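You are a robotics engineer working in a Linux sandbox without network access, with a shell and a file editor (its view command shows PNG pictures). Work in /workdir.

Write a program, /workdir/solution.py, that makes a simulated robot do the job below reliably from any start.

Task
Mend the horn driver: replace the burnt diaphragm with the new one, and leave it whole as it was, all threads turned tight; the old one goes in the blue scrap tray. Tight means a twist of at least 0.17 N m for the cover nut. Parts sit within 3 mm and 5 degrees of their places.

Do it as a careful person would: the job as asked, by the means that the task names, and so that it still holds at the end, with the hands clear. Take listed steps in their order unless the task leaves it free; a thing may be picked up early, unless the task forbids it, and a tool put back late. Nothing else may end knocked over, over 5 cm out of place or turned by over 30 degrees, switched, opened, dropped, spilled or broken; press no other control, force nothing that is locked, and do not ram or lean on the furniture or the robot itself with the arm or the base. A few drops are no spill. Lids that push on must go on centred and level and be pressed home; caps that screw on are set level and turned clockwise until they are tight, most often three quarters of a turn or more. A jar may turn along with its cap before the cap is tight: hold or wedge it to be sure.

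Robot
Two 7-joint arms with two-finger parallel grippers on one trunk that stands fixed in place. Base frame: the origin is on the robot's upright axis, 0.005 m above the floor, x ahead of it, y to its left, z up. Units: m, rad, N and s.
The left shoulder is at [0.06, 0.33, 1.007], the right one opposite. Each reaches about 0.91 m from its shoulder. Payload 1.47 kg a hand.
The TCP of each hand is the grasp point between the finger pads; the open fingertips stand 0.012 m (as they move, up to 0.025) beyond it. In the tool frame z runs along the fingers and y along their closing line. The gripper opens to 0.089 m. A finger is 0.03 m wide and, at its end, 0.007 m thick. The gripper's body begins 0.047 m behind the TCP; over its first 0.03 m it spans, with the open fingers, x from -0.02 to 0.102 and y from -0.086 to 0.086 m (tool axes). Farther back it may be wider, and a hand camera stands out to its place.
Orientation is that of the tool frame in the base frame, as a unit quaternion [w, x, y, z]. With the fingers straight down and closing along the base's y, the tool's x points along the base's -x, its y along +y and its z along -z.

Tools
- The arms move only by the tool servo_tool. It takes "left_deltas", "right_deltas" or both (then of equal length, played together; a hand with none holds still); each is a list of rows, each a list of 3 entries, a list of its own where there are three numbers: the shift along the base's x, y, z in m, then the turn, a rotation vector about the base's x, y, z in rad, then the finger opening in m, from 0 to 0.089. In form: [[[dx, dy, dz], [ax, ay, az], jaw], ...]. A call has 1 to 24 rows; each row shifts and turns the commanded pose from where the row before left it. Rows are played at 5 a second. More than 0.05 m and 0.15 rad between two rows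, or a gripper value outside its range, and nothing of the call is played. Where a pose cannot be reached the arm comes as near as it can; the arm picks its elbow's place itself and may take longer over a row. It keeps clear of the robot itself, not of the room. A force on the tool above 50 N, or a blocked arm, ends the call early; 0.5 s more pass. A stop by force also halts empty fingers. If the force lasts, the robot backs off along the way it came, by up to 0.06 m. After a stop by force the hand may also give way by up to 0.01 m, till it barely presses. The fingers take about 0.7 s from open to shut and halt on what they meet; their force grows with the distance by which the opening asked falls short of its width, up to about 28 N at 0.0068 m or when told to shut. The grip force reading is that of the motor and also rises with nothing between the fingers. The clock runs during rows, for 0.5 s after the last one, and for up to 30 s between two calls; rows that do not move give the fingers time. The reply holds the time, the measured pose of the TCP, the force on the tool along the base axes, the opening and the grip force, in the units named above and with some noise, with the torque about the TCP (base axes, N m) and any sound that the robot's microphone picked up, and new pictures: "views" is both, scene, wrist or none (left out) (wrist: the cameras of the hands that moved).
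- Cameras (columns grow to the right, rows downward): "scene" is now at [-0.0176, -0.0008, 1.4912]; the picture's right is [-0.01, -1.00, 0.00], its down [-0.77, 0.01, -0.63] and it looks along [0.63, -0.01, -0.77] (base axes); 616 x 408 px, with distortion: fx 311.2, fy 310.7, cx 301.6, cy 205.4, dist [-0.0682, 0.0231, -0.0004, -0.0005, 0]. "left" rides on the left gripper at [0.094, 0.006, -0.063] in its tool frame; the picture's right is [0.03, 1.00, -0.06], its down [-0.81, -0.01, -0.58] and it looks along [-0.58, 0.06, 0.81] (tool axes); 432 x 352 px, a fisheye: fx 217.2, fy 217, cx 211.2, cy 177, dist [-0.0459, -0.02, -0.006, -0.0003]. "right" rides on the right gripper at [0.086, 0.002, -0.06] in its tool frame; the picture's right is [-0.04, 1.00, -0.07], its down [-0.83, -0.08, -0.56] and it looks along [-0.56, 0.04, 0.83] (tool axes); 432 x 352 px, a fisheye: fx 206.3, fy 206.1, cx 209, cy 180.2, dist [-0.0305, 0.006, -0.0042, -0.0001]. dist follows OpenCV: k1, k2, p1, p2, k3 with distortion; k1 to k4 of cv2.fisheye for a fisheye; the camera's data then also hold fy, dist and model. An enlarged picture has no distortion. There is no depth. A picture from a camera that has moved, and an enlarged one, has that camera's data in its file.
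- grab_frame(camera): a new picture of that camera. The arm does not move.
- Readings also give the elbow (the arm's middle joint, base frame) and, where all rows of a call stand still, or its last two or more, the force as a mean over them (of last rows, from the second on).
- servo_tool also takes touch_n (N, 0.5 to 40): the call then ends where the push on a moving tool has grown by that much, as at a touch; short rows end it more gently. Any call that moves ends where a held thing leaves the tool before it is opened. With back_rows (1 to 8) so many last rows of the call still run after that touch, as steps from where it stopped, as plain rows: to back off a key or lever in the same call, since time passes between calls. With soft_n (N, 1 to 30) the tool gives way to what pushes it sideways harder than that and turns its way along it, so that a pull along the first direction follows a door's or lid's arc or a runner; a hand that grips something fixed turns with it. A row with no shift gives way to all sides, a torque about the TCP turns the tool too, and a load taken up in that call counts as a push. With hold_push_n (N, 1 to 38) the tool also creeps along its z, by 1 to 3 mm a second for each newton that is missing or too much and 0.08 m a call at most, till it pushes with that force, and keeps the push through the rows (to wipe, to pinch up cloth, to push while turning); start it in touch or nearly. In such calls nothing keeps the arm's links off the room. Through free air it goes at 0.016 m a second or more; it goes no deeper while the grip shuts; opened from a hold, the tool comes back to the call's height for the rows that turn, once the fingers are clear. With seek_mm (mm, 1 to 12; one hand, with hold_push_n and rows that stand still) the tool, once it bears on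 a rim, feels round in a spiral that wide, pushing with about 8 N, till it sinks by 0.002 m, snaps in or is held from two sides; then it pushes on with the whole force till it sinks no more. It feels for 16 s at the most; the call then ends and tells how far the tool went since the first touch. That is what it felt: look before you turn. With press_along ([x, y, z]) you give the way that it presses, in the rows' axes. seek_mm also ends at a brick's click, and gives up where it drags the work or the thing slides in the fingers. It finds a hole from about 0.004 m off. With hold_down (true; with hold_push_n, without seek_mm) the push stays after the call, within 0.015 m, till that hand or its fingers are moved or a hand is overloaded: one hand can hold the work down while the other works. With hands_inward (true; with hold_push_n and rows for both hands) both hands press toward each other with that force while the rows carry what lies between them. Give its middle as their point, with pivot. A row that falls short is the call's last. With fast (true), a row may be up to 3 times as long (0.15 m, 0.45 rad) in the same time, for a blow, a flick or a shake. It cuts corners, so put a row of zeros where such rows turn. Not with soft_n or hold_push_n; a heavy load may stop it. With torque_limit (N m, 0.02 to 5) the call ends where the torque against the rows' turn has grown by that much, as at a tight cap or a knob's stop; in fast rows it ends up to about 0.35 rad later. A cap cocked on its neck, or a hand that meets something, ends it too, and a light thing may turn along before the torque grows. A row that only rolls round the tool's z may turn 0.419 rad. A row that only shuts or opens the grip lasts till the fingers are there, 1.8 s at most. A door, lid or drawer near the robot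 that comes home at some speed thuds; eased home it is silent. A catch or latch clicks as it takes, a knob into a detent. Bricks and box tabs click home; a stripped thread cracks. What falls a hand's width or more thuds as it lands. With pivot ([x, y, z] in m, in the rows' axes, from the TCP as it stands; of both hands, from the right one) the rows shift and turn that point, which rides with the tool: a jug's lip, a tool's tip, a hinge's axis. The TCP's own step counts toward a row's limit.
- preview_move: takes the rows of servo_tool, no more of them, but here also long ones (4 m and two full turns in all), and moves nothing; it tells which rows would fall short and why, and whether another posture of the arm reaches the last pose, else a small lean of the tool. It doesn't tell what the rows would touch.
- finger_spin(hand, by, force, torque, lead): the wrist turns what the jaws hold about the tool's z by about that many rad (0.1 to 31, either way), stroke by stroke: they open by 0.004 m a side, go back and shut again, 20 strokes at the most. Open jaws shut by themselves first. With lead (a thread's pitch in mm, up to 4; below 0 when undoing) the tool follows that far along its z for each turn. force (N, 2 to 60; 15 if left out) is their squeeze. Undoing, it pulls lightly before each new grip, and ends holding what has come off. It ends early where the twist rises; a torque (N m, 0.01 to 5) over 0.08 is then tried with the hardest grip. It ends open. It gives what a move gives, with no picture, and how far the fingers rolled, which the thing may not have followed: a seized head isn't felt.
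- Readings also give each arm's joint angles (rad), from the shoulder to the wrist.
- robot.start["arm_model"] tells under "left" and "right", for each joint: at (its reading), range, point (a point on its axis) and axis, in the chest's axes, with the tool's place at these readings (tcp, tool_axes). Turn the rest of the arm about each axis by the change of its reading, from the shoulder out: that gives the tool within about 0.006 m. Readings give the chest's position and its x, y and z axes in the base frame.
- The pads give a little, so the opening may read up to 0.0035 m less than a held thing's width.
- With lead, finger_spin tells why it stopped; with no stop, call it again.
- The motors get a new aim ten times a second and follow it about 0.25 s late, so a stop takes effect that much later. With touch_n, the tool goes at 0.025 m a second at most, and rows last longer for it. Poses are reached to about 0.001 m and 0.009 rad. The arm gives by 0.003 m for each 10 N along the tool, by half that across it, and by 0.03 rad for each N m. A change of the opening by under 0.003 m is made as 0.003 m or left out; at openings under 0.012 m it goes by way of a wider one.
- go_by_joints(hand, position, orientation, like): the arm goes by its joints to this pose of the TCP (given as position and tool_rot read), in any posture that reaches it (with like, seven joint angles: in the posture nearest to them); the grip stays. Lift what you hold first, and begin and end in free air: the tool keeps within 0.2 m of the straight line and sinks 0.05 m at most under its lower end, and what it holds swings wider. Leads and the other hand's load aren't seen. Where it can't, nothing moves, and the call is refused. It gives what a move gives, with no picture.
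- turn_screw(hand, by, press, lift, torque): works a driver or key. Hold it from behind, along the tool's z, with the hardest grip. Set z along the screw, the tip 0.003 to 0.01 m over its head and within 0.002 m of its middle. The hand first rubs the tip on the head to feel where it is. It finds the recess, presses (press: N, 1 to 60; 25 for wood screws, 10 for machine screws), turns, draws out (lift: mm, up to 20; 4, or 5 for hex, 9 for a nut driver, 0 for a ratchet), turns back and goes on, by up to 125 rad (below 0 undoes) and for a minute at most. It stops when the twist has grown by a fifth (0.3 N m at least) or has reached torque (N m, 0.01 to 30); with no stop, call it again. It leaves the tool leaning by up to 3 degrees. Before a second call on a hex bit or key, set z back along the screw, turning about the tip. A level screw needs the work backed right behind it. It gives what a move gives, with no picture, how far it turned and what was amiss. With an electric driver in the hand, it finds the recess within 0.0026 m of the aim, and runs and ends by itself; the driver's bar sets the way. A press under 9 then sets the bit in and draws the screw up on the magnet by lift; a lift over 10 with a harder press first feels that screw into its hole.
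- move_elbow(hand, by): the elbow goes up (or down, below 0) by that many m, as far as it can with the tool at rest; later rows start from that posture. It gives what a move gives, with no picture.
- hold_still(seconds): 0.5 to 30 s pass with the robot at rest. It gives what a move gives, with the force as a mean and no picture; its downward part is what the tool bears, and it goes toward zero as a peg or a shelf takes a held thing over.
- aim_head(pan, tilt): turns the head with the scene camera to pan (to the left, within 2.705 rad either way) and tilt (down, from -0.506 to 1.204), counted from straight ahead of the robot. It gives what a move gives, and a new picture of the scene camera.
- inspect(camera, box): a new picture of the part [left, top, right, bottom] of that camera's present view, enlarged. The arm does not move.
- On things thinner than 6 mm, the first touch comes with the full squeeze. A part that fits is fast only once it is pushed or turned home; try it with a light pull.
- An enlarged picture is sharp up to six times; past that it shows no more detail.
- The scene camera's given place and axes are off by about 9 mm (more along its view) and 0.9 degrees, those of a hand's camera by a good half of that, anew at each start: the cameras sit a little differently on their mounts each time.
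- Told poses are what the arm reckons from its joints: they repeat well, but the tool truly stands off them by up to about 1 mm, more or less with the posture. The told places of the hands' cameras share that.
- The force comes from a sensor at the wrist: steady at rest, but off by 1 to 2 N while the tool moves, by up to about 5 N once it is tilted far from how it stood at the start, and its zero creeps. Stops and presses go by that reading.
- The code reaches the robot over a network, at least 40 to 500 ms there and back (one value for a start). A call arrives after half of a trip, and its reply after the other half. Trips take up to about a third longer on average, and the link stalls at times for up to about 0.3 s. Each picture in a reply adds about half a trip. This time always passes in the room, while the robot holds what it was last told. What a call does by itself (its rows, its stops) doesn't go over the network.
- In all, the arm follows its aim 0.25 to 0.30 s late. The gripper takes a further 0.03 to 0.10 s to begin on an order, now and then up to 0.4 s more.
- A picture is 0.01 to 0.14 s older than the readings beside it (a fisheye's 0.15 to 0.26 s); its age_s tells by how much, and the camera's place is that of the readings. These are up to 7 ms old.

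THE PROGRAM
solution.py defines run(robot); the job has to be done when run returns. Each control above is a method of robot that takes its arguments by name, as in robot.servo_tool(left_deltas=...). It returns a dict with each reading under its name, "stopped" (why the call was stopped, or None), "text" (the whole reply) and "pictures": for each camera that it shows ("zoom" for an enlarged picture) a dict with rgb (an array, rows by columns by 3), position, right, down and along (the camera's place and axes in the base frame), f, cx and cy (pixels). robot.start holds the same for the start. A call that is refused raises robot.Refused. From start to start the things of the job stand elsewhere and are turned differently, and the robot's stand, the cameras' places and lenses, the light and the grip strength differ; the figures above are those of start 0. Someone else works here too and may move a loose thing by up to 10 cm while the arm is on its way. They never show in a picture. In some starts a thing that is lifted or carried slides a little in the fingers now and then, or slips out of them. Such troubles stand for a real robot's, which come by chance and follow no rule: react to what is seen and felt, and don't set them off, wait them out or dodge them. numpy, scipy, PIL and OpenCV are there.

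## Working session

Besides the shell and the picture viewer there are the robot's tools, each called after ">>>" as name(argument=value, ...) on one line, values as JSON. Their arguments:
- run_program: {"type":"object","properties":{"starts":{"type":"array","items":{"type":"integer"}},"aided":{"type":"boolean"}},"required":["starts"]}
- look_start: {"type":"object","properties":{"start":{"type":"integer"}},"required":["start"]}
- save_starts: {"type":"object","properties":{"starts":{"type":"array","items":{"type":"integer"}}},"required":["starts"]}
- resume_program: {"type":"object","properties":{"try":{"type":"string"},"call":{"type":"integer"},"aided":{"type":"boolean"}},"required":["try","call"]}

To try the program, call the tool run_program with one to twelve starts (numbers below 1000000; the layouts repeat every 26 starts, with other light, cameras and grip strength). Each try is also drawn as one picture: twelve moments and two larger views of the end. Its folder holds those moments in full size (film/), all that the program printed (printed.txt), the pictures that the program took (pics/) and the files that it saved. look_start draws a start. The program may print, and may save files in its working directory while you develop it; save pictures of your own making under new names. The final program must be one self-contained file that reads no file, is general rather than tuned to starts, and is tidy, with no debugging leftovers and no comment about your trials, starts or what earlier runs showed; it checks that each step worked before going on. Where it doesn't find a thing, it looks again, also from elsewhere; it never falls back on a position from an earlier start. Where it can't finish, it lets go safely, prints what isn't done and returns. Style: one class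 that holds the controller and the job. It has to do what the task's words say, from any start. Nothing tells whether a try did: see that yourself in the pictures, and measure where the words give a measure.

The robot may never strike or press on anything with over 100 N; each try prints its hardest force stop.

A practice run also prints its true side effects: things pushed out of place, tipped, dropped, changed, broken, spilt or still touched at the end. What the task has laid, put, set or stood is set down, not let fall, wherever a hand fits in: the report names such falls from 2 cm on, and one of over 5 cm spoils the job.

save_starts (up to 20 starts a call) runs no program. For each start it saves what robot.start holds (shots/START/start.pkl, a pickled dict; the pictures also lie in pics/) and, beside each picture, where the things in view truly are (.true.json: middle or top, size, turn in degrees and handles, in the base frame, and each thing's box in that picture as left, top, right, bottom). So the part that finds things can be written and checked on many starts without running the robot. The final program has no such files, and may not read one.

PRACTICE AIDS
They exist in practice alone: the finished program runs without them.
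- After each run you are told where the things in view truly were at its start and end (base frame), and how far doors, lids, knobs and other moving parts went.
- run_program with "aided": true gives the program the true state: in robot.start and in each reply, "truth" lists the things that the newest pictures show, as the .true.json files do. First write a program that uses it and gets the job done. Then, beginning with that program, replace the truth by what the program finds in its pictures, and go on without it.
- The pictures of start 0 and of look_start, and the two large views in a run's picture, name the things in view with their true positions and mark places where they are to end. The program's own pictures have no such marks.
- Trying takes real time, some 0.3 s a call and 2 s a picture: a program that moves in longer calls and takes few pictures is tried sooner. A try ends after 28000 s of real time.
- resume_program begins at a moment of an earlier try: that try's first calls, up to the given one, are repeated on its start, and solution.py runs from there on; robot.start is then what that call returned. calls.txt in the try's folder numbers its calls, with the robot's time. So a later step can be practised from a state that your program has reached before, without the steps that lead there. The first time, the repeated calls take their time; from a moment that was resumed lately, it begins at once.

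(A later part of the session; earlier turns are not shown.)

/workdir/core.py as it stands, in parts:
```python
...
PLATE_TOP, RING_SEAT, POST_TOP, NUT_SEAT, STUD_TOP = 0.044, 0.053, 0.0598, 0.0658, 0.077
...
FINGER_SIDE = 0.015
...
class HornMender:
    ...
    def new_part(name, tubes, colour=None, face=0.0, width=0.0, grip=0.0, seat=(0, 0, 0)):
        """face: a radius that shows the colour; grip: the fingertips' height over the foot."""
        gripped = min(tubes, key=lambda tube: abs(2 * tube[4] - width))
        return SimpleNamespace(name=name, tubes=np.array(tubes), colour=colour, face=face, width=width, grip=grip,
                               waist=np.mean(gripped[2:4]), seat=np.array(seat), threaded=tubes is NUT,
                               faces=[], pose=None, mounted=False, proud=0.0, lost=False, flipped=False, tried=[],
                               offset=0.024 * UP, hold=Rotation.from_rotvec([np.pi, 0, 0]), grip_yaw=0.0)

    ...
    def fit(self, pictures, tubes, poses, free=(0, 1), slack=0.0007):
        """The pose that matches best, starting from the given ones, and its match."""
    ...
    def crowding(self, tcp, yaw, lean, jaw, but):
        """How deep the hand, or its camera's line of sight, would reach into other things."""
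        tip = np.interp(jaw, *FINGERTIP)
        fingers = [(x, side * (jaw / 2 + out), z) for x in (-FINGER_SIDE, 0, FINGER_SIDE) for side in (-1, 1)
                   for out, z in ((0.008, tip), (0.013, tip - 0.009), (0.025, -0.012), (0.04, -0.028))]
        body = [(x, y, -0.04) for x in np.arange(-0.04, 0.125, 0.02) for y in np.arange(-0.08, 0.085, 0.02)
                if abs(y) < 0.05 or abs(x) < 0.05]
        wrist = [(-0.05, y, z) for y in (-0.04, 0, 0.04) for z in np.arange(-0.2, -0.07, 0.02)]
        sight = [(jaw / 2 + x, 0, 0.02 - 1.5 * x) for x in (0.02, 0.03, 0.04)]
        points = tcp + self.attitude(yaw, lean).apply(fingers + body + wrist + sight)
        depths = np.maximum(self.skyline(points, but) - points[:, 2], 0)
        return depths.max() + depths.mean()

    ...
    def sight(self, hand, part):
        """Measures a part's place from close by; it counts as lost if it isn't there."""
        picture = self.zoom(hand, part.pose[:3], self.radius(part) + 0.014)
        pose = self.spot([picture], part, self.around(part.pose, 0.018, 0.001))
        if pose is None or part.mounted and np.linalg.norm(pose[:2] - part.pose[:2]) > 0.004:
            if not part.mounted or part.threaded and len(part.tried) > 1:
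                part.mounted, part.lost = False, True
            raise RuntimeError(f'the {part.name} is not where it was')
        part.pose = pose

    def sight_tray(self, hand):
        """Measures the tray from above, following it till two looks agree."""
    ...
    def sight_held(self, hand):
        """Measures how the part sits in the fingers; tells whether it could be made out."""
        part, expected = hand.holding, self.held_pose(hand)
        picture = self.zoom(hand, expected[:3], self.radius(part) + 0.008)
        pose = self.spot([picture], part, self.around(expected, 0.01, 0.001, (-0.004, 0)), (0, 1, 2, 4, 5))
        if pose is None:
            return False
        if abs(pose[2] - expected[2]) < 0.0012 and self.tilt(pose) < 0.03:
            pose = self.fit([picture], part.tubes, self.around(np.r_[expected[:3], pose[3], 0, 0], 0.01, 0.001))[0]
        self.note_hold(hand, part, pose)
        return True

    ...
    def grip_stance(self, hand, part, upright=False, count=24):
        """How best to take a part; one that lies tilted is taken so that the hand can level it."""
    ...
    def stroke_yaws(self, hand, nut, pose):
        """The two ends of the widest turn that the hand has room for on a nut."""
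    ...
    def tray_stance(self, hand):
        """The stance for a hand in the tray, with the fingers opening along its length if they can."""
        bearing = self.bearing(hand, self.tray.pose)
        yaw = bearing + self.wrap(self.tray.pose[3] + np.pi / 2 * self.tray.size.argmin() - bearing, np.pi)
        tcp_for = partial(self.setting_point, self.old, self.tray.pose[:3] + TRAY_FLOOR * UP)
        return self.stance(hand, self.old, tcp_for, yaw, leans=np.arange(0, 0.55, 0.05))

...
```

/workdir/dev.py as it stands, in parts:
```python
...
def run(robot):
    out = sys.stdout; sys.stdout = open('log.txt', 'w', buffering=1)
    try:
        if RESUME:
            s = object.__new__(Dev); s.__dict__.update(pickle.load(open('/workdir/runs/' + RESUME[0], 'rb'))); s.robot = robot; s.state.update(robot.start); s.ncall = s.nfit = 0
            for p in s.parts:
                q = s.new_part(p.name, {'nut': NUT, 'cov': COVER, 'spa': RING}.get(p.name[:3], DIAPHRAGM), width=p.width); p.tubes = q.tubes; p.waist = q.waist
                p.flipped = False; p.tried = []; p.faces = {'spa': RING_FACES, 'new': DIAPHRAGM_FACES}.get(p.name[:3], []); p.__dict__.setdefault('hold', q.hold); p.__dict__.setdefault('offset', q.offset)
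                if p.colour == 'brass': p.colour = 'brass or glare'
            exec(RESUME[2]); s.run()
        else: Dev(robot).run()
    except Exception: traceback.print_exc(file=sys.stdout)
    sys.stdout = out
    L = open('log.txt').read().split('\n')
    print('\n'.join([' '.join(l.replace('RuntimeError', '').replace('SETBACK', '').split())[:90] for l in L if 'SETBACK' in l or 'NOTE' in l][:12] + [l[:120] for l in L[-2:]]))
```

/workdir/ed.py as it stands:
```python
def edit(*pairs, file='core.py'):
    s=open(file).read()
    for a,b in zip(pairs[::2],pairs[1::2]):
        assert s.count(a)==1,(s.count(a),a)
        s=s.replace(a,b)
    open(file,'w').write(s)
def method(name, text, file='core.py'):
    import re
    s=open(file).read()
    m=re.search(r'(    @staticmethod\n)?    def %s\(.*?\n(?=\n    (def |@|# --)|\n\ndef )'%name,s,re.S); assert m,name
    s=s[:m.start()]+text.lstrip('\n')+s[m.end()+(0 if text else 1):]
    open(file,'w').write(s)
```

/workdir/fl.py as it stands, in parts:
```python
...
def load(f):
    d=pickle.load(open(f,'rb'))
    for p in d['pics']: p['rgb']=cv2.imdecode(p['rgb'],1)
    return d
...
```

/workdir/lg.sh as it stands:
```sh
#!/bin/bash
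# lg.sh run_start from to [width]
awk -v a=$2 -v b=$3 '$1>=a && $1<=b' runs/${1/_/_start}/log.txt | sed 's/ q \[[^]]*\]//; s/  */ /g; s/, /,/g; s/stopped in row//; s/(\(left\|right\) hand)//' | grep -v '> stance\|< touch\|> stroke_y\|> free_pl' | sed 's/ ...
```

>>> run_program(starts=[65,66,67,68,69,70,71,72,73,74,75,76], aided=true)

```text
start 65: the program ran to its end; ended at 1332 s after 603 calls; force stops 0; side effects: none; picture: runs/049_start65/film.png
truly, at the start (base frame, m): horn driver magnet middle [0.621, 0.188, 0.802], turned -77.0 degrees; new diaphragm middle [0.628, 0.0, 0.771], turned 158.0 degrees; throat cover middle [0.621, 0.188, 0.835], turned -77.0 degrees; cover nut middle [0.671, 0.199, 0.836], turned -77.0 degrees; cover nut middle [0.587, 0.225, 0.836], turned -77.0 degrees; cover nut middle [0.606, 0.14, 0.836], turned -77.0 degrees; blue scrap tray top [0.68, -0.163, 0.768], turned -96.0 degrees; blue scrap tray middle [0.68, -0.163, 0.775], turned -96.0 degrees; spirit bottle cap middle [0.793, 0.433, 0.894], turned -126.0 degrees; green capacitor middle [0.767, -0.087, 0.774], turned -92.0 degrees; black capacitor middle [0.773, -0.148, 0.778], turned -133.0 degrees; cleaning spirit bottle middle [0.793, 0.433, 0.831], turned -126.0 degrees
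truly, at the end (base frame, m): horn driver magnet middle [0.621, 0.188, 0.802], turned -77.0 degrees; new diaphragm middle [0.62, 0.188, 0.814], turned 21.0 degrees; throat cover middle [0.62, 0.187, 0.835], turned -77.0 degrees; cover nut middle [0.67, 0.199, 0.836], turned -11.0 degrees; cover nut middle [0.586, 0.225, 0.836], turned -48.0 degrees; cover nut middle [0.606, 0.139, 0.836], turned -58.0 degrees; burnt diaphragm middle [0.677, -0.161, 0.775], turned 170.0 degrees; blue scrap tray top [0.68, -0.163, 0.768], turned -96.0 degrees; black motorbike key middle [0.577, -0.792, 0.768], turned -157.0 degrees
truly, parts that move: supply volts knob turns from -135 (shut) to 135 (open) degrees: -135 at the start, -135 to -135 on the way, -135 at the end; supply power switch turns from -11 (shut) to 11 (open) degrees: -11 at the start, -11 to -11 on the way, -11 at the end; red iron switch turns from -11 (shut) to 11 (open) degrees: -11 at the start, -11 to -11 on the way, -11 at the end
138 363.7 lower_onto_bench ('the nut 3 slipped out of the fingers')
155 411.6 pick ("stopped in row 8 (left hand): the force on the tool changed by as much as
177 467.5 pick ("stopped in row 8 (left hand): the force on the tool changed by as much as
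199 524.7 pick ("stopped in row 8 (left hand): the force on the tool changed by as much as
221 580.4 pick ("stopped in row 8 (left hand): the force on the tool changed by as much as
The horn driver is mended.

start 66: the program ran to its end; ended at 1155 s after 490 calls; force stops 0; side effects: none; picture: runs/049_start66/film.png
truly, at the start (base frame, m): horn driver magnet middle [0.735, 0.185, 0.79], turned -94.0 degrees; new diaphragm middle [0.747, -0.025, 0.758], turned -174.0 degrees; throat cover middle [0.734, 0.185, 0.824], turned -94.0 degrees; cover nut middle [0.787, 0.181, 0.826], turned 31.0 degrees; cover nut middle [0.712, 0.232, 0.825], turned -94.0 degrees; cover nut middle [0.705, 0.142, 0.827], turned -145.0 degrees; blue scrap tray top [0.686, -0.128, 0.755], turned -101.0 degrees; blue scrap tray middle [0.686, -0.128, 0.763], turned -101.0 degrees; brown capacitor middle [0.797, -0.092, 0.766], turned -111.0 degrees; black capacitor middle [0.793, -0.194, 0.764], turned -62.0 degrees
truly, at the end (base frame, m): horn driver magnet middle [0.733, 0.185, 0.79], turned -95.0 degrees; new diaphragm middle [0.734, 0.185, 0.803], turned -149.0 degrees; spacer ring middle [0.734, 0.185, 0.808], turned -94.0 degrees; throat cover middle [0.734, 0.185, 0.824], turned -95.0 degrees; cover nut middle [0.786, 0.181, 0.825], turned -119.0 degrees; cover nut middle [0.711, 0.232, 0.825], turned 62.0 degrees; cover nut middle [0.704, 0.142, 0.825], turned 153.0 degrees; burnt diaphragm middle [0.687, -0.126, 0.762], turned -131.0 degrees; blue scrap tray top [0.686, -0.128, 0.755], turned -101.0 degrees
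truly, parts that move: supply power switch turns from -11 (shut) to 11 (open) degrees: -11 at the start, -11 to -11 on the way, -11 at the end; supply volts knob turns from -135 (shut) to 135 (open) degrees: -135 at the start, -135 to -135 on the way, -135 at the end
211 542.9 pick ('the new diaphragm is not where it was')
The horn driver is mended.

start 67: the program ran to its end; ended at 1545 s after 707 calls; force stops 0; side effects: none; picture: runs/049_start67/film.png
truly, at the start (base frame, m): horn driver magnet middle [0.627, 0.257, 0.798], turned -45.0 degrees; new diaphragm middle [0.792, 0.1, 0.767], turned 81.0 degrees; throat cover middle [0.626, 0.256, 0.832], turned -45.0 degrees; cover nut middle [0.663, 0.293, 0.835], turned -163.0 degrees; cover nut middle [0.577, 0.27, 0.833], turned -45.0 degrees; cover nut middle [0.64, 0.207, 0.834], turned 111.0 degrees; blue scrap tray top [0.738, -0.014, 0.764], turned -66.0 degrees; blue scrap tray middle [0.738, -0.014, 0.771], turned -66.0 degrees
truly, at the end (base frame, m): horn driver magnet middle [0.627, 0.256, 0.798], turned -45.0 degrees; new diaphragm middle [0.627, 0.256, 0.811], turned -12.0 degrees; spacer ring middle [0.626, 0.255, 0.816], turned 170.0 degrees; throat cover middle [0.627, 0.256, 0.832], turned -44.0 degrees; cover nut middle [0.663, 0.293, 0.833], turned -170.0 degrees; cover nut middle [0.577, 0.269, 0.833], turned -174.0 degrees; cover nut middle [0.64, 0.207, 0.833], turned 148.0 degrees; burnt diaphragm middle [0.737, -0.014, 0.771], turned -97.0 degrees; blue scrap tray top [0.737, -0.014, 0.764], turned -66.0 degrees
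truly, parts that move: supply volts knob turns from -135 (shut) to 135 (open) degrees: -135 at the start, -135 to -135 on the way, -135 at the end; supply power switch turns from -11 (shut) to 11 (open) degrees: -11 at the start, -11 to -11 on the way, -11 at the end
236 571.8 lower_onto_seat ('the new diaphragm has slid up between the fingers')
268 644.5 lower_onto_seat ('the new diaphragm has slid up between the fingers')
356 800.1 lower_onto_seat ('the new diaphragm does not go onto its seat')
389 875.8 lower_onto_seat ('the new diaphragm has slid up between the fingers')
453 997.7 lower_onto_seat ('the spacer ring has slid up between the fingers')
475 1048.3 pick ('the spacer ring is not where it was')
The horn driver is mended.

start 68: the program ran to its end; ended at 974 s after 425 calls; force stops 0; side effects: none; picture: runs/049_start68/film.png
truly, at the start (base frame, m): horn driver magnet middle [0.647, -0.058, 0.797], turned -119.0 degrees; new diaphragm middle [0.535, -0.273, 0.765], turned -154.0 degrees; throat cover middle [0.647, -0.058, 0.83], turned -119.0 degrees; cover nut middle [0.692, -0.084, 0.832], turned -119.0 degrees; cover nut middle [0.646, -0.007, 0.832], turned 29.0 degrees; cover nut middle [0.602, -0.085, 0.832], turned -119.0 degrees; blue scrap tray top [0.59, -0.36, 0.762], turned -117.0 degrees; blue scrap tray middle [0.59, -0.36, 0.769], turned -117.0 degrees; brown capacitor middle [0.695, -0.356, 0.774], turned -58.0 degrees; black capacitor middle [0.713, -0.406, 0.771], turned -95.0 degrees; green capacitor middle [0.758, -0.381, 0.768], turned -143.0 degrees; green nine-volt battery middle [0.76, -0.438, 0.783], turned -143.0 degrees; insulating tape middle [0.795, -0.237, 0.768], turned -77.0 degrees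; spirit bottle cap middle [0.87, 0.17, 0.888], turned -53.0 degrees
truly, at the end (base frame, m): horn driver magnet middle [0.647, -0.058, 0.797], turned -120.0 degrees; new diaphragm middle [0.646, -0.057, 0.81], turned -166.0 degrees; throat cover middle [0.646, -0.057, 0.83], turned -120.0 degrees; cover nut middle [0.691, -0.084, 0.832], turned -51.0 degrees; cover nut middle [0.646, -0.006, 0.832], turned 157.0 degrees; cover nut middle [0.602, -0.084, 0.832], turned 66.0 degrees; burnt diaphragm middle [0.59, -0.359, 0.769], turned -118.0 degrees; blue scrap tray top [0.59, -0.36, 0.762], turned -117.0 degrees; blue scrap tray middle [0.59, -0.36, 0.769], turned -117.0 degrees; red iron switch middle [0.695, -0.626, 0.786], turned to -11.0 degrees (shut -11.0, open 11.0)
truly, parts that move: red iron switch turns from -11 (shut) to 11 (open) degrees: -11 at the start, -11 to -11 on the way, -11 at the end; supply volts knob turns from -135 (shut) to 135 (open) degrees: -135 at the start, -135 to -135 on the way, -135 at the end; supply power switch turns from -11 (shut) to 11 (open) degrees: -11 at the start, -11 to -11 on the way, -11 at the end
The horn driver is mended.

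start 69: the program ran to its end; ended at 1139 s after 456 calls; force stops 0; side effects: none; picture: runs/049_start69/film.png
truly, at the start (base frame, m): horn driver magnet middle [0.641, 0.199, 0.794], turned -139.0 degrees; new diaphragm middle [0.671, -0.132, 0.762], turned -82.0 degrees; throat cover middle [0.641, 0.199, 0.828], turned -139.0 degrees; cover nut middle [0.676, 0.159, 0.83], turned 11.0 degrees; cover nut middle [0.658, 0.248, 0.829], turned -139.0 degrees; cover nut middle [0.59, 0.189, 0.83], turned -70.0 degrees; blue scrap tray top [0.697, 0.005, 0.759], turned 52.0 degrees; blue scrap tray middle [0.697, 0.005, 0.766], turned 52.0 degrees; black capacitor middle [0.777, -0.085, 0.768], turned -73.0 degrees; blue nine-volt battery middle [0.819, -0.217, 0.779], turned -111.0 degrees; brown capacitor middle [0.805, 0.036, 0.771], turned -99.0 degrees
truly, at the end (base frame, m): horn driver magnet middle [0.641, 0.199, 0.794], turned -139.0 degrees; new diaphragm middle [0.642, 0.199, 0.807], turned 138.0 degrees; spacer ring middle [0.643, 0.198, 0.812], turned -139.0 degrees; throat cover middle [0.642, 0.199, 0.828], turned -139.0 degrees; cover nut middle [0.675, 0.159, 0.829], turned 33.0 degrees; cover nut middle [0.658, 0.248, 0.829], turned 9.0 degrees; cover nut middle [0.59, 0.189, 0.829], turned -129.0 degrees; burnt diaphragm middle [0.699, 0.005, 0.766], turned -128.0 degrees; blue scrap tray top [0.697, 0.005, 0.759], turned 52.0 degrees
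truly, parts that move: supply power switch turns from -11 (shut) to 11 (open) degrees: -11 at the start, -11 to -11 on the way, -11 at the end; supply volts knob turns from -135 (shut) to 135 (open) degrees: -135 at the start, -135 to -135 on the way, -135 at the end
The horn driver is mended.

start 70: the program ran to its end; ended at 993 s after 445 calls; force stops 0; side effects: none; picture: runs/049_start70/film.png
truly, at the start (base frame, m): horn driver magnet middle [0.587, 0.313, 0.8], turned -105.0 degrees; new diaphragm middle [0.691, 0.119, 0.768], turned -159.0 degrees; throat cover middle [0.587, 0.313, 0.834], turned -105.0 degrees; cover nut middle [0.638, 0.299, 0.836], turned -159.0 degrees; cover nut middle [0.574, 0.364, 0.838], turned 9.0 degrees; cover nut middle [0.55, 0.276, 0.835], turned -105.0 degrees; blue scrap tray top [0.582, 0.024, 0.764], turned -73.0 degrees; spirit bottle cap middle [0.731, 0.557, 0.89], turned -60.0 degrees; steel dish middle [0.696, 0.405, 0.777], turned -93.0 degrees; blue scrap tray middle [0.582, 0.024, 0.77], turned -73.0 degrees; cleaning spirit bottle middle [0.731, 0.557, 0.827], turned -60.0 degrees; blue memory stick middle [0.74, 0.287, 0.764], turned -11.0 degrees; supply power switch middle [0.806, 0.454, 0.823], turned to -11.0 degrees (shut -11.0, open 11.0)
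truly, at the end (base frame, m): horn driver magnet middle [0.586, 0.313, 0.8], turned -105.0 degrees; new diaphragm middle [0.586, 0.312, 0.813], turned -145.0 degrees; spacer ring middle [0.586, 0.313, 0.818], turned -105.0 degrees; throat cover middle [0.586, 0.313, 0.834], turned -105.0 degrees; cover nut middle [0.637, 0.299, 0.835], turned -116.0 degrees; cover nut middle [0.573, 0.364, 0.835], turned -176.0 degrees; cover nut middle [0.549, 0.275, 0.835], turned 167.0 degrees; burnt diaphragm middle [0.583, 0.023, 0.771], turned -74.0 degrees; blue scrap tray top [0.582, 0.024, 0.764], turned -73.0 degrees; spirit bottle cap middle [0.731, 0.557, 0.89], turned -60.0 degrees
truly, parts that move: supply power switch turns from -11 (shut) to 11 (open) degrees: -11 at the start, -11 to -11 on the way, -11 at the end; supply volts knob turns from -135 (shut) to 135 (open) degrees: -135 at the start, -135 to -135 on the way, -135 at the end; test fan turns from 0 (shut) to 360 (open) degrees: -0 at the start, -0 to -0 on the way, -0 at the end
The horn driver is mended.

start 71: the program ran to its end; ended at 1023 s after 428 calls; force stops 0; side effects: none; picture: runs/049_start71/film.png
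truly, at the start (base frame, m): horn driver magnet middle [0.696, 0.201, 0.807], turned -116.0 degrees; new diaphragm middle [0.782, 0.022, 0.776], turned 62.0 degrees; throat cover middle [0.695, 0.201, 0.84], turned -116.0 degrees; cover nut middle [0.741, 0.179, 0.842], turned -146.0 degrees; cover nut middle [0.692, 0.252, 0.843], turned 85.0 degrees; cover nut middle [0.653, 0.173, 0.842], turned -116.0 degrees; blue scrap tray top [0.703, -0.099, 0.773], turned -80.0 degrees; blue scrap tray middle [0.703, -0.099, 0.781], turned -80.0 degrees
truly, at the end (base frame, m): horn driver magnet middle [0.695, 0.201, 0.807], turned -117.0 degrees; new diaphragm middle [0.695, 0.201, 0.82], turned 69.0 degrees; spacer ring middle [0.696, 0.201, 0.825], turned -117.0 degrees; throat cover middle [0.695, 0.201, 0.84], turned -117.0 degrees; cover nut middle [0.741, 0.178, 0.842], turned 173.0 degrees; cover nut middle [0.692, 0.252, 0.842], turned -26.0 degrees; cover nut middle [0.653, 0.173, 0.842], turned 3.0 degrees; burnt diaphragm middle [0.7, -0.099, 0.78], turned -110.0 degrees; blue scrap tray top [0.703, -0.099, 0.773], turned -80.0 degrees
truly, parts that move: supply volts knob turns from -135 (shut) to 135 (open) degrees: -135 at the start, -135 to -135 on the way, -135 at the end; supply power switch turns from -11 (shut) to 11 (open) degrees: -11 at the start, -11 to -11 on the way, -11 at the end
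The horn driver is mended.

start 72: the program ran to its end; ended at 904 s after 431 calls; force stops 0; side effects: none; picture: runs/049_start72/film.png
truly, at the start (base frame, m): horn driver magnet middle [0.637, 0.334, 0.796], turned -51.0 degrees; new diaphragm middle [0.575, 0.132, 0.764], turned 150.0 degrees; throat cover middle [0.636, 0.334, 0.831], turned -51.0 degrees; cover nut middle [0.678, 0.368, 0.832], turned -51.0 degrees; cover nut middle [0.587, 0.353, 0.832], turned 71.0 degrees; cover nut middle [0.645, 0.282, 0.834], turned 157.0 degrees; blue scrap tray top [0.709, 0.083, 0.761], turned 109.0 degrees; black capacitor middle [0.725, -0.017, 0.769], turned -104.0 degrees; blue scrap tray middle [0.709, 0.083, 0.768], turned 109.0 degrees; green capacitor middle [0.755, -0.071, 0.767], turned -100.0 degrees
truly, at the end (base frame, m): horn driver magnet middle [0.637, 0.335, 0.796], turned -51.0 degrees; new diaphragm middle [0.637, 0.334, 0.809], turned -151.0 degrees; spacer ring middle [0.638, 0.335, 0.814], turned -50.0 degrees; throat cover middle [0.637, 0.335, 0.831], turned -51.0 degrees; cover nut middle [0.678, 0.368, 0.832], turned 18.0 degrees; cover nut middle [0.587, 0.354, 0.832], turned -23.0 degrees; cover nut middle [0.645, 0.282, 0.832], turned 172.0 degrees; burnt diaphragm middle [0.71, 0.083, 0.768], turned -71.0 degrees; blue scrap tray top [0.709, 0.083, 0.761], turned 109.0 degrees; black motorbike key middle [0.601, -0.696, 0.76], turned -153.0 degrees
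truly, parts that move: supply power switch turns from -11 (shut) to 11 (open) degrees: -11 at the start, -11 to -11 on the way, -11 at the end; supply volts knob turns from -135 (shut) to 135 (open) degrees: -135 at the start, -135 to -135 on the way, -135 at the end
The horn driver is mended.

start 73: the program ran to its end; ended at 1324 s after 626 calls; force stops 0; side effects: none; picture: runs/049_start73/film.png
truly, at the start (base frame, m): horn driver magnet middle [0.663, 0.026, 0.791], turned -95.0 degrees; new diaphragm middle [0.554, -0.104, 0.76], turned -155.0 degrees; throat cover middle [0.663, 0.026, 0.825], turned -95.0 degrees; cover nut middle [0.714, 0.021, 0.828], turned 94.0 degrees; cover nut middle [0.642, 0.073, 0.828], turned -147.0 degrees; cover nut middle [0.633, -0.016, 0.826], turned -95.0 degrees; blue scrap tray top [0.646, -0.208, 0.758], turned -101.0 degrees; blue scrap tray middle [0.646, -0.208, 0.765], turned -101.0 degrees
truly, at the end (base frame, m): horn driver magnet middle [0.663, 0.026, 0.791], turned -95.0 degrees; new diaphragm middle [0.663, 0.026, 0.804], turned 112.0 degrees; throat cover middle [0.664, 0.026, 0.825], turned -95.0 degrees; cover nut middle [0.714, 0.021, 0.826], turned 53.0 degrees; cover nut middle [0.642, 0.073, 0.826], turned -127.0 degrees; cover nut middle [0.634, -0.016, 0.826], turned 145.0 degrees; burnt diaphragm middle [0.646, -0.207, 0.765], turned 70.0 degrees; blue scrap tray top [0.646, -0.208, 0.758], turned -101.0 degrees; black motorbike key middle [0.505, -0.83, 0.757], turned -162.0 degrees
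truly, parts that move: supply volts knob turns from -135 (shut) to 135 (open) degrees: -135 at the start, -135 to -135 on the way, -135 at the end; supply power switch turns from -11 (shut) to 11 (open) degrees: -11 at the start, -11 to -11 on the way, -11 at the end
76 171.6 NOTE ['heard: thud']
76 171.6 lower_onto_bench ('the nut 1 slipped out of the fingers')
115 282.5 NOTE ['heard: thud']
115 282.5 lower_onto_bench ('the nut 2 slipped out of the fingers')
466 1002.9 pick ('the nut 2 is not where it was')
The horn driver is mended.

start 74: the program ran to its end; ended at 1010 s after 461 calls; force stops 0; side effects: none; picture: runs/049_start74/film.png
truly, at the start (base frame, m): horn driver magnet middle [0.69, 0.232, 0.796], turned -120.0 degrees; new diaphragm middle [0.776, 0.089, 0.764], turned 106.0 degrees; throat cover middle [0.69, 0.232, 0.83], turned -120.0 degrees; cover nut middle [0.735, 0.206, 0.832], turned -99.0 degrees; cover nut middle [0.69, 0.285, 0.831], turned 32.0 degrees; cover nut middle [0.644, 0.206, 0.831], turned -120.0 degrees; blue scrap tray top [0.721, -0.031, 0.761], turned 80.0 degrees
truly, at the end (base frame, m): horn driver magnet middle [0.689, 0.232, 0.796], turned -121.0 degrees; new diaphragm middle [0.689, 0.233, 0.809], turned 119.0 degrees; spacer ring middle [0.69, 0.232, 0.813], turned -105.0 degrees; throat cover middle [0.689, 0.233, 0.83], turned -120.0 degrees; cover nut middle [0.734, 0.206, 0.831], turned 50.0 degrees; cover nut middle [0.69, 0.285, 0.831], turned -126.0 degrees; cover nut middle [0.644, 0.207, 0.831], turned -47.0 degrees; burnt diaphragm middle [0.725, -0.03, 0.768], turned -98.0 degrees; blue scrap tray top [0.727, -0.031, 0.761], turned 83.0 degrees
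truly, parts that move: supply volts knob turns from -135 (shut) to 135 (open) degrees: -135 at the start, -135 to -135 on the way, -135 at the end; supply power switch turns from -11 (shut) to 11 (open) degrees: -11 at the start, -11 to -11 on the way, -11 at the end
The horn driver is mended.

start 75: the program ran to its end; ended at 1113 s after 493 calls; force stops 0; side effects: none; picture: runs/049_start75/film.png
truly, at the start (base frame, m): horn driver magnet middle [0.655, -0.006, 0.792], turned -110.0 degrees; new diaphragm middle [0.543, -0.189, 0.76], turned -35.0 degrees; throat cover middle [0.655, -0.006, 0.826], turned -110.0 degrees; cover nut middle [0.705, -0.024, 0.829], turned 169.0 degrees; cover nut middle [0.646, 0.046, 0.828], turned -176.0 degrees; cover nut middle [0.615, -0.04, 0.829], turned 40.0 degrees; blue scrap tray top [0.66, -0.187, 0.756], turned 84.0 degrees; blue scrap tray middle [0.66, -0.187, 0.763], turned 84.0 degrees; green capacitor middle [0.725, -0.279, 0.763], turned -64.0 degrees
truly, at the end (base frame, m): horn driver magnet middle [0.656, -0.007, 0.792], turned -110.0 degrees; new diaphragm middle [0.656, -0.007, 0.804], turned -132.0 degrees; throat cover middle [0.656, -0.007, 0.826], turned -110.0 degrees; cover nut middle [0.705, -0.025, 0.827], turned 79.0 degrees; cover nut middle [0.646, 0.045, 0.827], turned 158.0 degrees; cover nut middle [0.616, -0.041, 0.827], turned 89.0 degrees; burnt diaphragm middle [0.66, -0.186, 0.764], turned 134.0 degrees; blue scrap tray top [0.66, -0.187, 0.756], turned 84.0 degrees
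truly, parts that move: supply volts knob turns from -135 (shut) to 135 (open) degrees: -135 at the start, -135 to -135 on the way, -135 at the end; supply power switch turns from -11 (shut) to 11 (open) degrees: -11 at the start, -11 to -11 on the way, -11 at the end
The horn driver is mended.

start 76: the program ran to its end; ended at 1079 s after 440 calls; force stops 0; side effects: none; picture: runs/049_start76/film.png
truly, at the start (base frame, m): horn driver magnet middle [0.652, 0.375, 0.792], turned -57.0 degrees; new diaphragm middle [0.799, 0.108, 0.761], turned 156.0 degrees; throat cover middle [0.652, 0.374, 0.826], turned -57.0 degrees; cover nut middle [0.696, 0.403, 0.828], turned -102.0 degrees; cover nut middle [0.606, 0.399, 0.828], turned -57.0 degrees; cover nut middle [0.655, 0.322, 0.828], turned -57.0 degrees; blue scrap tray top [0.649, 0.134, 0.757], turned 60.0 degrees; blue scrap tray middle [0.649, 0.134, 0.764], turned 60.0 degrees; steel dish middle [0.741, 0.575, 0.771], turned -104.0 degrees
truly, at the end (base frame, m): horn driver magnet middle [0.652, 0.375, 0.792], turned -58.0 degrees; new diaphragm middle [0.652, 0.374, 0.805], turned -169.0 degrees; spacer ring middle [0.653, 0.375, 0.81], turned -58.0 degrees; throat cover middle [0.652, 0.374, 0.826], turned -58.0 degrees; cover nut middle [0.696, 0.403, 0.828], turned 120.0 degrees; cover nut middle [0.606, 0.399, 0.828], turned -47.0 degrees; cover nut middle [0.654, 0.322, 0.828], turned -33.0 degrees; burnt diaphragm middle [0.649, 0.135, 0.764], turned -120.0 degrees; blue scrap tray top [0.649, 0.134, 0.757], turned 60.0 degrees
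truly, parts that move: supply volts knob turns from -135 (shut) to 135 (open) degrees: -135 at the start, -135 to -135 on the way, -135 at the end; supply power switch turns from -11 (shut) to 11 (open) degrees: -11 at the start, -11 to -11 on the way, -11 at the end
The horn driver is mended.
```

```bash
cd /workdir && ./lg.sh 049_65 145 250 160 | grep "fit#.*examine\|< grip_st\|force on" | grep -v SETB | head -24; echo; ./lg.sh 049_67 0 480 170 | grep "fit#.*\(sight_held\|examine\|check_seat\)\|SETB\|< calib" | cut -c1-150
```

```text
 149 389.7 fit#33 examine nut 3 (0,1,2,4,5) [ 0.6577 0.2148 0.8283 0.3977 0.0156 -0.0117] score 0.77 err [-0.3 -0.2 0.3] tilt 0
 151 402.2 < grip_stance ((0.0034783749262203944),(-0.7709446212385387),(0.0))
 151 402.2 < grip_stance ((0.16261160380731238),(0.5264276336852374),(0.5))
 151 402.2 < grip_stance ((0.0034783749262203944),(-0.7709446212385387),(0.0))
 155 411.6 . l 9 {'touch_n': 6} [0.6584,0.2142,0.8629] F [0.7,0.5,0.7] w 0.0326 0.0  8 : the force on the tool changed by as much
 167 439.2 fit#36 examine nut 3 (0,1,2,4,5) [ 0.6573 0.2144 0.8282 0.3977 0.0117 -0.008 ] score 0.77 err [-0.7 -0.6 0.2] tilt 0
 169 451.8 < grip_stance ((0.009362204646813498),(1.0366731647383207),(0.0))
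 169 451.8 < grip_stance ((0.1658046945918168),(1.0500264092835363),(0.5))
 169 451.8 < grip_stance ((0.009362204646813498),(1.0366731647383207),(0.0))
 177 467.5 . l 9 {'touch_n': 6} [0.6587,0.2137,0.8638] F [0.3,1.1,1.4] w 0.0323 0.1  8 : the force on the tool changed by as much
 189 495.3 fit#39 examine nut 3 (0,1,2,4,5) [0.6572 0.2142 0.8281 0.3977 0.0142 0.0009] score 0.73 err [-0.8 -0.8 0.1] tilt 0
 191 508.5 < grip_stance ((0.012136706880241762),(-1.8386175191204148),(0.0))
 191 508.5 < grip_stance ((0.18318506536559712),(0.2646282458860879),(0.55))
 191 508.5 < grip_stance ((0.012136706880241762),(-1.8386175191204148),(0.0))
 199 524.7 . l 9 {'touch_n': 6} [0.6587,0.2137,0.8629] F [0.9,0.2,0.3] w 0.032 0.3  8 : the force on the tool changed by as much
 211 553.0 fit#42 examine nut 3 (0,1,2,4,5) [ 0.6576 0.2142 0.8285 0.3977 0.0133 -0.0156] score 0.75 err [-0.4 -0.8 0.5] tilt 0
 213 566.0 < grip_stance ((0.018343229648105128),(0.2574461793223813),(0.05))
 213 566.0 < grip_stance ((0.17904182898654603),(0.264628245886088),(0.55))
 213 566.0 < grip_stance ((0.018343229648105128),(0.2574461793223813),(0.05))
 221 580.4 . l 9 {'touch_n': 6} [0.6578,0.2135,0.8636] F [0.7,0.9,1.7] w 0.0316 0.1  8 : the force on the tool changed by as much
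 233 607.8 fit#45 examine nut 3 (0,1,2,4,5) [ 0.6573 0.2143 0.8282 0.3977 0.0107 -0.0124] score 0.76 err [-0.7 -0.7 0.2] tilt 0
 235 620.0 < grip_stance ((0.02216579168875303),(2.3497217766841874),(0.0))
 235 620.0 < grip_stance ((0.1958046979824555),(1.0500264092835363),(0.5))
 235 620.0 < grip_stance ((0.02216579168875303),(2.3497217766841874),(0.0))

 19 38.1 < calibrate (array([[0.6272,0.2565,0.8259],[0.6638,0.2929,0.8283],[0.5774,0.2699,0.8266],[0.6404,0.2066,0.8284]]),array([-0.0162,0.5797,-0.81
 204 500.8 < calibrate (array([[0.7916,0.0986,0.7648]]),array([ 0.0423,0.5458,-0.8369]))
 236 571.8 fit#52 sight_held new diaphragm (0,1,2,4,5) [ 0.6288 0.2536 0.8466 -1.5595 -0.0038 0.0071] score 0.68 err [ 1.8 -0.4 1.6] tilt 0
 236 571.8 SETBACK lower_onto_seat RuntimeError('the new diaphragm has slid up between the fingers')
 253 608.3 fit#54 examine new diaphragm (0,1,2,4,5) [0.7366 0.1337 0.7606 2.6252 0.0135 0.0276] score 0.68 err [ 0.6 -0.3 0.6] tilt 0
 268 644.5 fit#57 sight_held new diaphragm (0,1,2,4,5) [ 0.6272 0.2563 0.8462 -0.6104 -0.0037 0.0054] score 0.65 err [1.2 0.3 1.2] tilt 0
 268 644.5 SETBACK lower_onto_seat RuntimeError('the new diaphragm has slid up between the fingers')
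 286 685.7 fit#59 examine new diaphragm (0,1,2,4,5) [ 0.7357 0.1343 0.76 2.2691 0.0129 -0.004 ] score 0.67 err [ 0.7 -0.7 -0. ] tilt 0
 303 723.2 fit#62 sight_held new diaphragm (0,1,2,4,5) [ 0.6272 0.2564 0.8463 -0.9575 -0.0059 0.0023] score 0.64 err [1.2 0.4 1.3] tilt 0
 356 800.1 SETBACK lower_onto_seat RuntimeError('the new diaphragm does not go onto its seat')
 374 841.6 fit#64 examine new diaphragm (0,1,2,4,5) [0.7368 0.1339 0.7602 1.9201 0.0173 0.0201] score 0.68 err [ 0.8 -0.1 0.2] tilt 0
 389 875.8 fit#67 sight_held new diaphragm (0,1,2,4,5) [ 0.6267 0.2571 0.8463 -1.3199 -0.0031 0.0073] score 0.68 err [1.7 1.1 2.3] tilt 0
 389 875.8 SETBACK lower_onto_seat RuntimeError('the new diaphragm has slid up between the fingers')
 407 915.4 fit#69 examine new diaphragm (0,1,2,4,5) [0.7359 0.1344 0.7599 1.5661 0.0171 0.0277] score 0.67 err [ 0.9 -0.6 -0.1] tilt 0
 425 953.7 fit#72 sight_held new diaphragm (0,1,2,4,5) [ 0.6271 0.2568 0.8465 -1.6721 -0.007 0.0038] score 0.69 err [1.1 0.8 1.5] tilt 0
 436 969.4 fit#73 check_seated new diaphragm (0,1,4,5) [ 0.6274 0.2553 0.8038 0.7833 -0.0296 0.0026] score 0.69 err [ 1.4 -0.7 -0.2] tilt 0
 453 997.7 fit#77 sight_held spacer ring (0,1,2,4,5) [ 0.6279 0.2577 0.8459 0.7743 -0.0032 0.0003] score 0.71 err [0.9 0.7 1.9] tilt 0
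 453 997.7 SETBACK lower_onto_seat RuntimeError('the spacer ring has slid up between the fingers')
 470 1031.5 fit#79 examine spacer ring (0,1,2,4,5) [ 0.7153 0.1143 0.7598 1.2983 -0.0147 -0.0068] score 0.66 err [ 1.3 -0.7 -0.2] tilt 0
 475 1048.3 SETBACK pick RuntimeError('the spacer ring is not where it was')
```

```bash
cd /workdir && cat > t7.py <<'EOF'
import glob,pickle,numpy as np,cv2,sys
from core import *
from multiprocessing import Pool
np.set_printoptions(precision=1,suppress=True,linewidth=200)
def one(run):
    s=object.__new__(HornMender); out=[]; last=None
    for f in sorted(glob.glob(run+'/f*.pkl')):
        d=pickle.load(open(f,'rb')); s.scale=d['scale']
        if d['who']=='sight': last=d
        if d['who']=='sight_held' and len(d['free'])>=5 and last and last['part']==d['part']:
            key={'nut': 'cover nut', 'cov': 'throat cover', 'spa': 'ring', 'bur': 'burnt', 'new': 'new dia'}[d['part'][:3]]
            T=[t for t in d['truth'] if key in t['name'] and 'centre' in t]
            if not T: continue
            t=min(T,key=lambda t:np.linalg.norm(d['pose'][:3]-t['centre'][:3]))
            e=d['pose'][2]-t['foot_top_z'][0]
            P=[{**p,'rgb':cv2.imdecode(p['rgb'],1)} for p in last['pics']]
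            q,_=s.fit(P,last['tubes'],last['pose'][None],(0,1,2,4,5))
            T0=min([t for t in last['truth'] if key in t['name'] and 'centre' in t],key=lambda t:np.linalg.norm(last['pose'][:3]-t['centre'][:3]))
            e0=last['pose'][2]-T0['foot_top_z'][0]
            if abs(e)<0.01 and abs(e0)<0.01: out.append((d['part'][:3],(e-e0)*1000,(q[2]-last['pose'][2])*1000))
            last=None
    return run,out
if __name__=='__main__':
    R=Pool(4).map(one,sorted(glob.glob('runs/04[79]_*')+glob.glob('runs/033_*')))
    for k in ('new','spa','cov','nut'):
        v=np.array([o[1:] for _,O in R for o in O if o[0]==k]); print(k,len(v),'held',v[:,0].mean().round(2),v[:,0].std().round(2),'ref',v[:,1].mean().round(2),v[:,1].std().round(2),'diff',(v[:,0]-v[:,1]).std().round(2)); print(np.sort(v[:,0]))
    print([np.array(o[1:]) for r,O in R if r.endswith('67') for o in O])
EOF
python3 t7.py
```

```text
new 38 held 0.77 0.65 ref 1.06 0.43 diff 0.46
[-0.4 -0.4  0.   0.1  0.1  0.1  0.1  0.2  0.2  0.3  0.4  0.4  0.4  0.4  0.5  0.5  0.5  0.6  0.7  0.7  0.7  0.8  0.9  0.9  1.   1.1  1.1  1.2  1.3  1.3  1.3  1.4  1.6  1.7  1.7  1.7  1.9  2.4]
spa 32 held 0.52 0.57 ref 0.54 0.52 diff 0.44
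[-0.5 -0.3 -0.3 -0.1 -0.1 -0.1 -0.1  0.   0.   0.1  0.3  0.3  0.3  0.4  0.5  0.5  0.6  0.6  0.7  0.7  0.7  0.8  0.8  0.9  0.9  1.   1.1  1.1  1.2  1.3  1.5  2. ]
cov 32 held 0.03 0.72 ref 0.25 0.41 diff 0.59
[-1.2 -1.  -1.  -0.9 -0.8 -0.8 -0.7 -0.7 -0.6 -0.5 -0.3 -0.3 -0.2 -0.2 -0.1 -0.  -0.   0.2  0.2  0.2  0.3  0.3  0.3  0.6  0.8  0.8  0.8  0.9  0.9  0.9  0.9  1.8]
nut 94 held 0.29 0.78 ref 0.29 0.54 diff 0.61
[-1.8 -1.4 -1.4 -1.1 -1.  -0.9 -0.8 -0.8 -0.7 -0.7 -0.7 -0.7 -0.7 -0.7 -0.5 -0.5 -0.4 -0.4 -0.4 -0.3 -0.3 -0.3 -0.3 -0.2 -0.2 -0.2 -0.1 -0.1 -0.1 -0.  -0.   0.   0.   0.1  0.1  0.1  0.1  0.2  0.2
  0.2  0.2  0.2  0.3  0.3  0.3  0.3  0.3  0.3  0.4  0.4  0.4  0.4  0.4  0.4  0.4  0.5  0.5  0.5  0.5  0.5  0.6  0.6  0.6  0.6  0.6  0.6  0.6  0.7  0.7  0.7  0.7  0.7  0.8  0.8  0.9  0.9  0.9  1.
  1.   1.1  1.1  1.2  1.3  1.3  1.3  1.3  1.4  1.4  1.4  1.7  1.7  1.7  2.1  2.4]
[array([1.7, 2.2]), array([1.3, 1.3]), array([1.4, 1.6]), array([2.4, 1.5]), array([1.7, 1.6]), array([2. , 1.6]), array([1.3, 1.1]), array([0.9, 1. ]), array([1.1, 1.2]), array([1.4, 0.6]), array([1. , 1.5])]
```

```bash
cd /workdir && cat > t8.py <<'EOF'
import glob,pickle,numpy as np,cv2,sys
from core import *
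from multiprocessing import Pool
np.set_printoptions(precision=1,suppress=True,linewidth=200)
def one(run):
    s=object.__new__(HornMender); out=[]; last=None
    for f in sorted(glob.glob(run+'/f*.pkl')):
        d=pickle.load(open(f,'rb')); s.scale=d['scale']
        if d['who']=='sight': last=d
        if d['who']=='check_driver': drv=d['pose']
        if d['who']=='fasten':
            P=[{**p,'rgb':cv2.imdecode(p['rgb'],1)} for p in last['pics']]
            q,_=s.fit(P,last['tubes'],last['pose'][None],(0,1,2,4,5))
            out.append(((d['pose'][2]-drv[2]-NUT_SEAT*s.scale)*1000,(q[2]-last['pose'][2])*1000))
    return out
if __name__=='__main__':
    v=np.array(sum(Pool(4).map(one,sorted(glob.glob('runs/04[79]_*')+glob.glob('runs/033_*'))),[]))
    print(len(v),v.mean(0),v.std(0),(v[:,0]-v[:,1]).std()); print(np.sort(v[:,0])[[0,1,2,-6,-5,-4,-3,-2,-1]],np.sort(v[:,0]-v[:,1])[[0,1,2,-6,-5,-4,-3,-2,-1]])
EOF
python3 t8.py
```

```text
105 [-0.6  0.3] [0.7 0.5] 0.6095592974036844
[-2.5 -2.3 -2.   0.6  0.7  0.7  0.7  0.9  1.5] [-2.7 -2.1 -2.   0.1  0.2  0.4  0.7  0.9  1.1]
```

```bash
cd /workdir && cat > p28.py <<'EOF'
from ed import *
edit('''            raise RuntimeError(f'the {part.name} is not where it was')
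        part.pose = pose
''','''            raise RuntimeError(f'the {part.name} is not where it was')
        seeming = self.fit([picture], part.tubes, pose[None], (0, 1, 2, 4, 5))[0]
        part.pose, part.bias = pose, np.clip(seeming[2] - pose[2], -0.002, 0.002)
''',
'''        """Measures a part's place from close by; it counts as lost if it isn't there."""''',
'''        """Measures a part's place from close by, and how much too high its size makes it seem."""''',
'''grip_yaw=0.0)''','''grip_yaw=0.0, bias=0.0)''',
'''            return False
        if abs(pose[2] - expected[2]) < 0.0012''','''            return False
        ray = picture['position'] - pose[:3]
        pose[:3] -= part.bias * ray / ray[2]
        if abs(pose[2] - expected[2]) < 0.0014''',
'''        fingers = [(x, side * (jaw / 2 + out), z) for x in (-FINGER_SIDE, 0, FINGER_SIDE) for side in (-1, 1)
                   for out, z in ((0.008, tip), (0.013, tip - 0.009), (0.025, -0.012), (0.04, -0.028))]
''','''        fingers = [(x, side * (jaw / 2 + out), z) for x in np.linspace(-1, 1, 5) * FINGER_SIDE for side in (-1, 1)
                   for out, z in ((0.003, tip), (0.008, tip), (0.013, tip - 0.009), (0.025, -0.012), (0.04, -0.028))]
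''')
edit("p.tried = [];","p.tried = []; p.bias = 0.0;",file='dev.py')
EOF
python3 p28.py; awk 'length>120' core.py
cat > t9.py <<'EOF'
import glob,pickle,numpy as np,core,core_bak49
from functools import partial
from multiprocessing import Pool
def one(f):
    r=[]
    for M in (core_bak49,core):
        s=object.__new__(M.HornMender); s.__dict__.update(pickle.load(open(f,'rb')))
        for p in s.parts: p.tried=[]
        h=s.main; o=[]
        o+=[s.stroke_yaws(h,n,n.pose) for n in s.nuts]
        o+=[s.tray_stance(x) for x in s.hands]+[s.grip_stance(h,s.new)]
        for n in s.nuts+[s.cover]: n.lost=True
        o+=[s.grip_stance(h,s.ring)]
        r.append(o)
    return [(f[5:17],i,np.round(a,3),np.round(b,3)) for i,(a,b) in enumerate(zip(*r)) if np.abs(np.subtract(a,b)).max()>0.02 and min(a[0],b[0])<0.5]
if __name__=='__main__':
    F=[sorted(glob.glob(r+'/s*.pkl'))[5] for r in sorted(glob.glob('runs/049_*')+glob.glob('runs/033_*'))]
    for x in sum(Pool(4).map(one,F),[]): print(*x)
EOF
python3 t9.py
```

```text
049_start74/ 0 [-2.77  2.23] [-0.687  1.397]
```

```bash
cd /workdir && cp core.py core_bak50.py; cat core.py dev.py > solution.py
```

```text
(no output)
```

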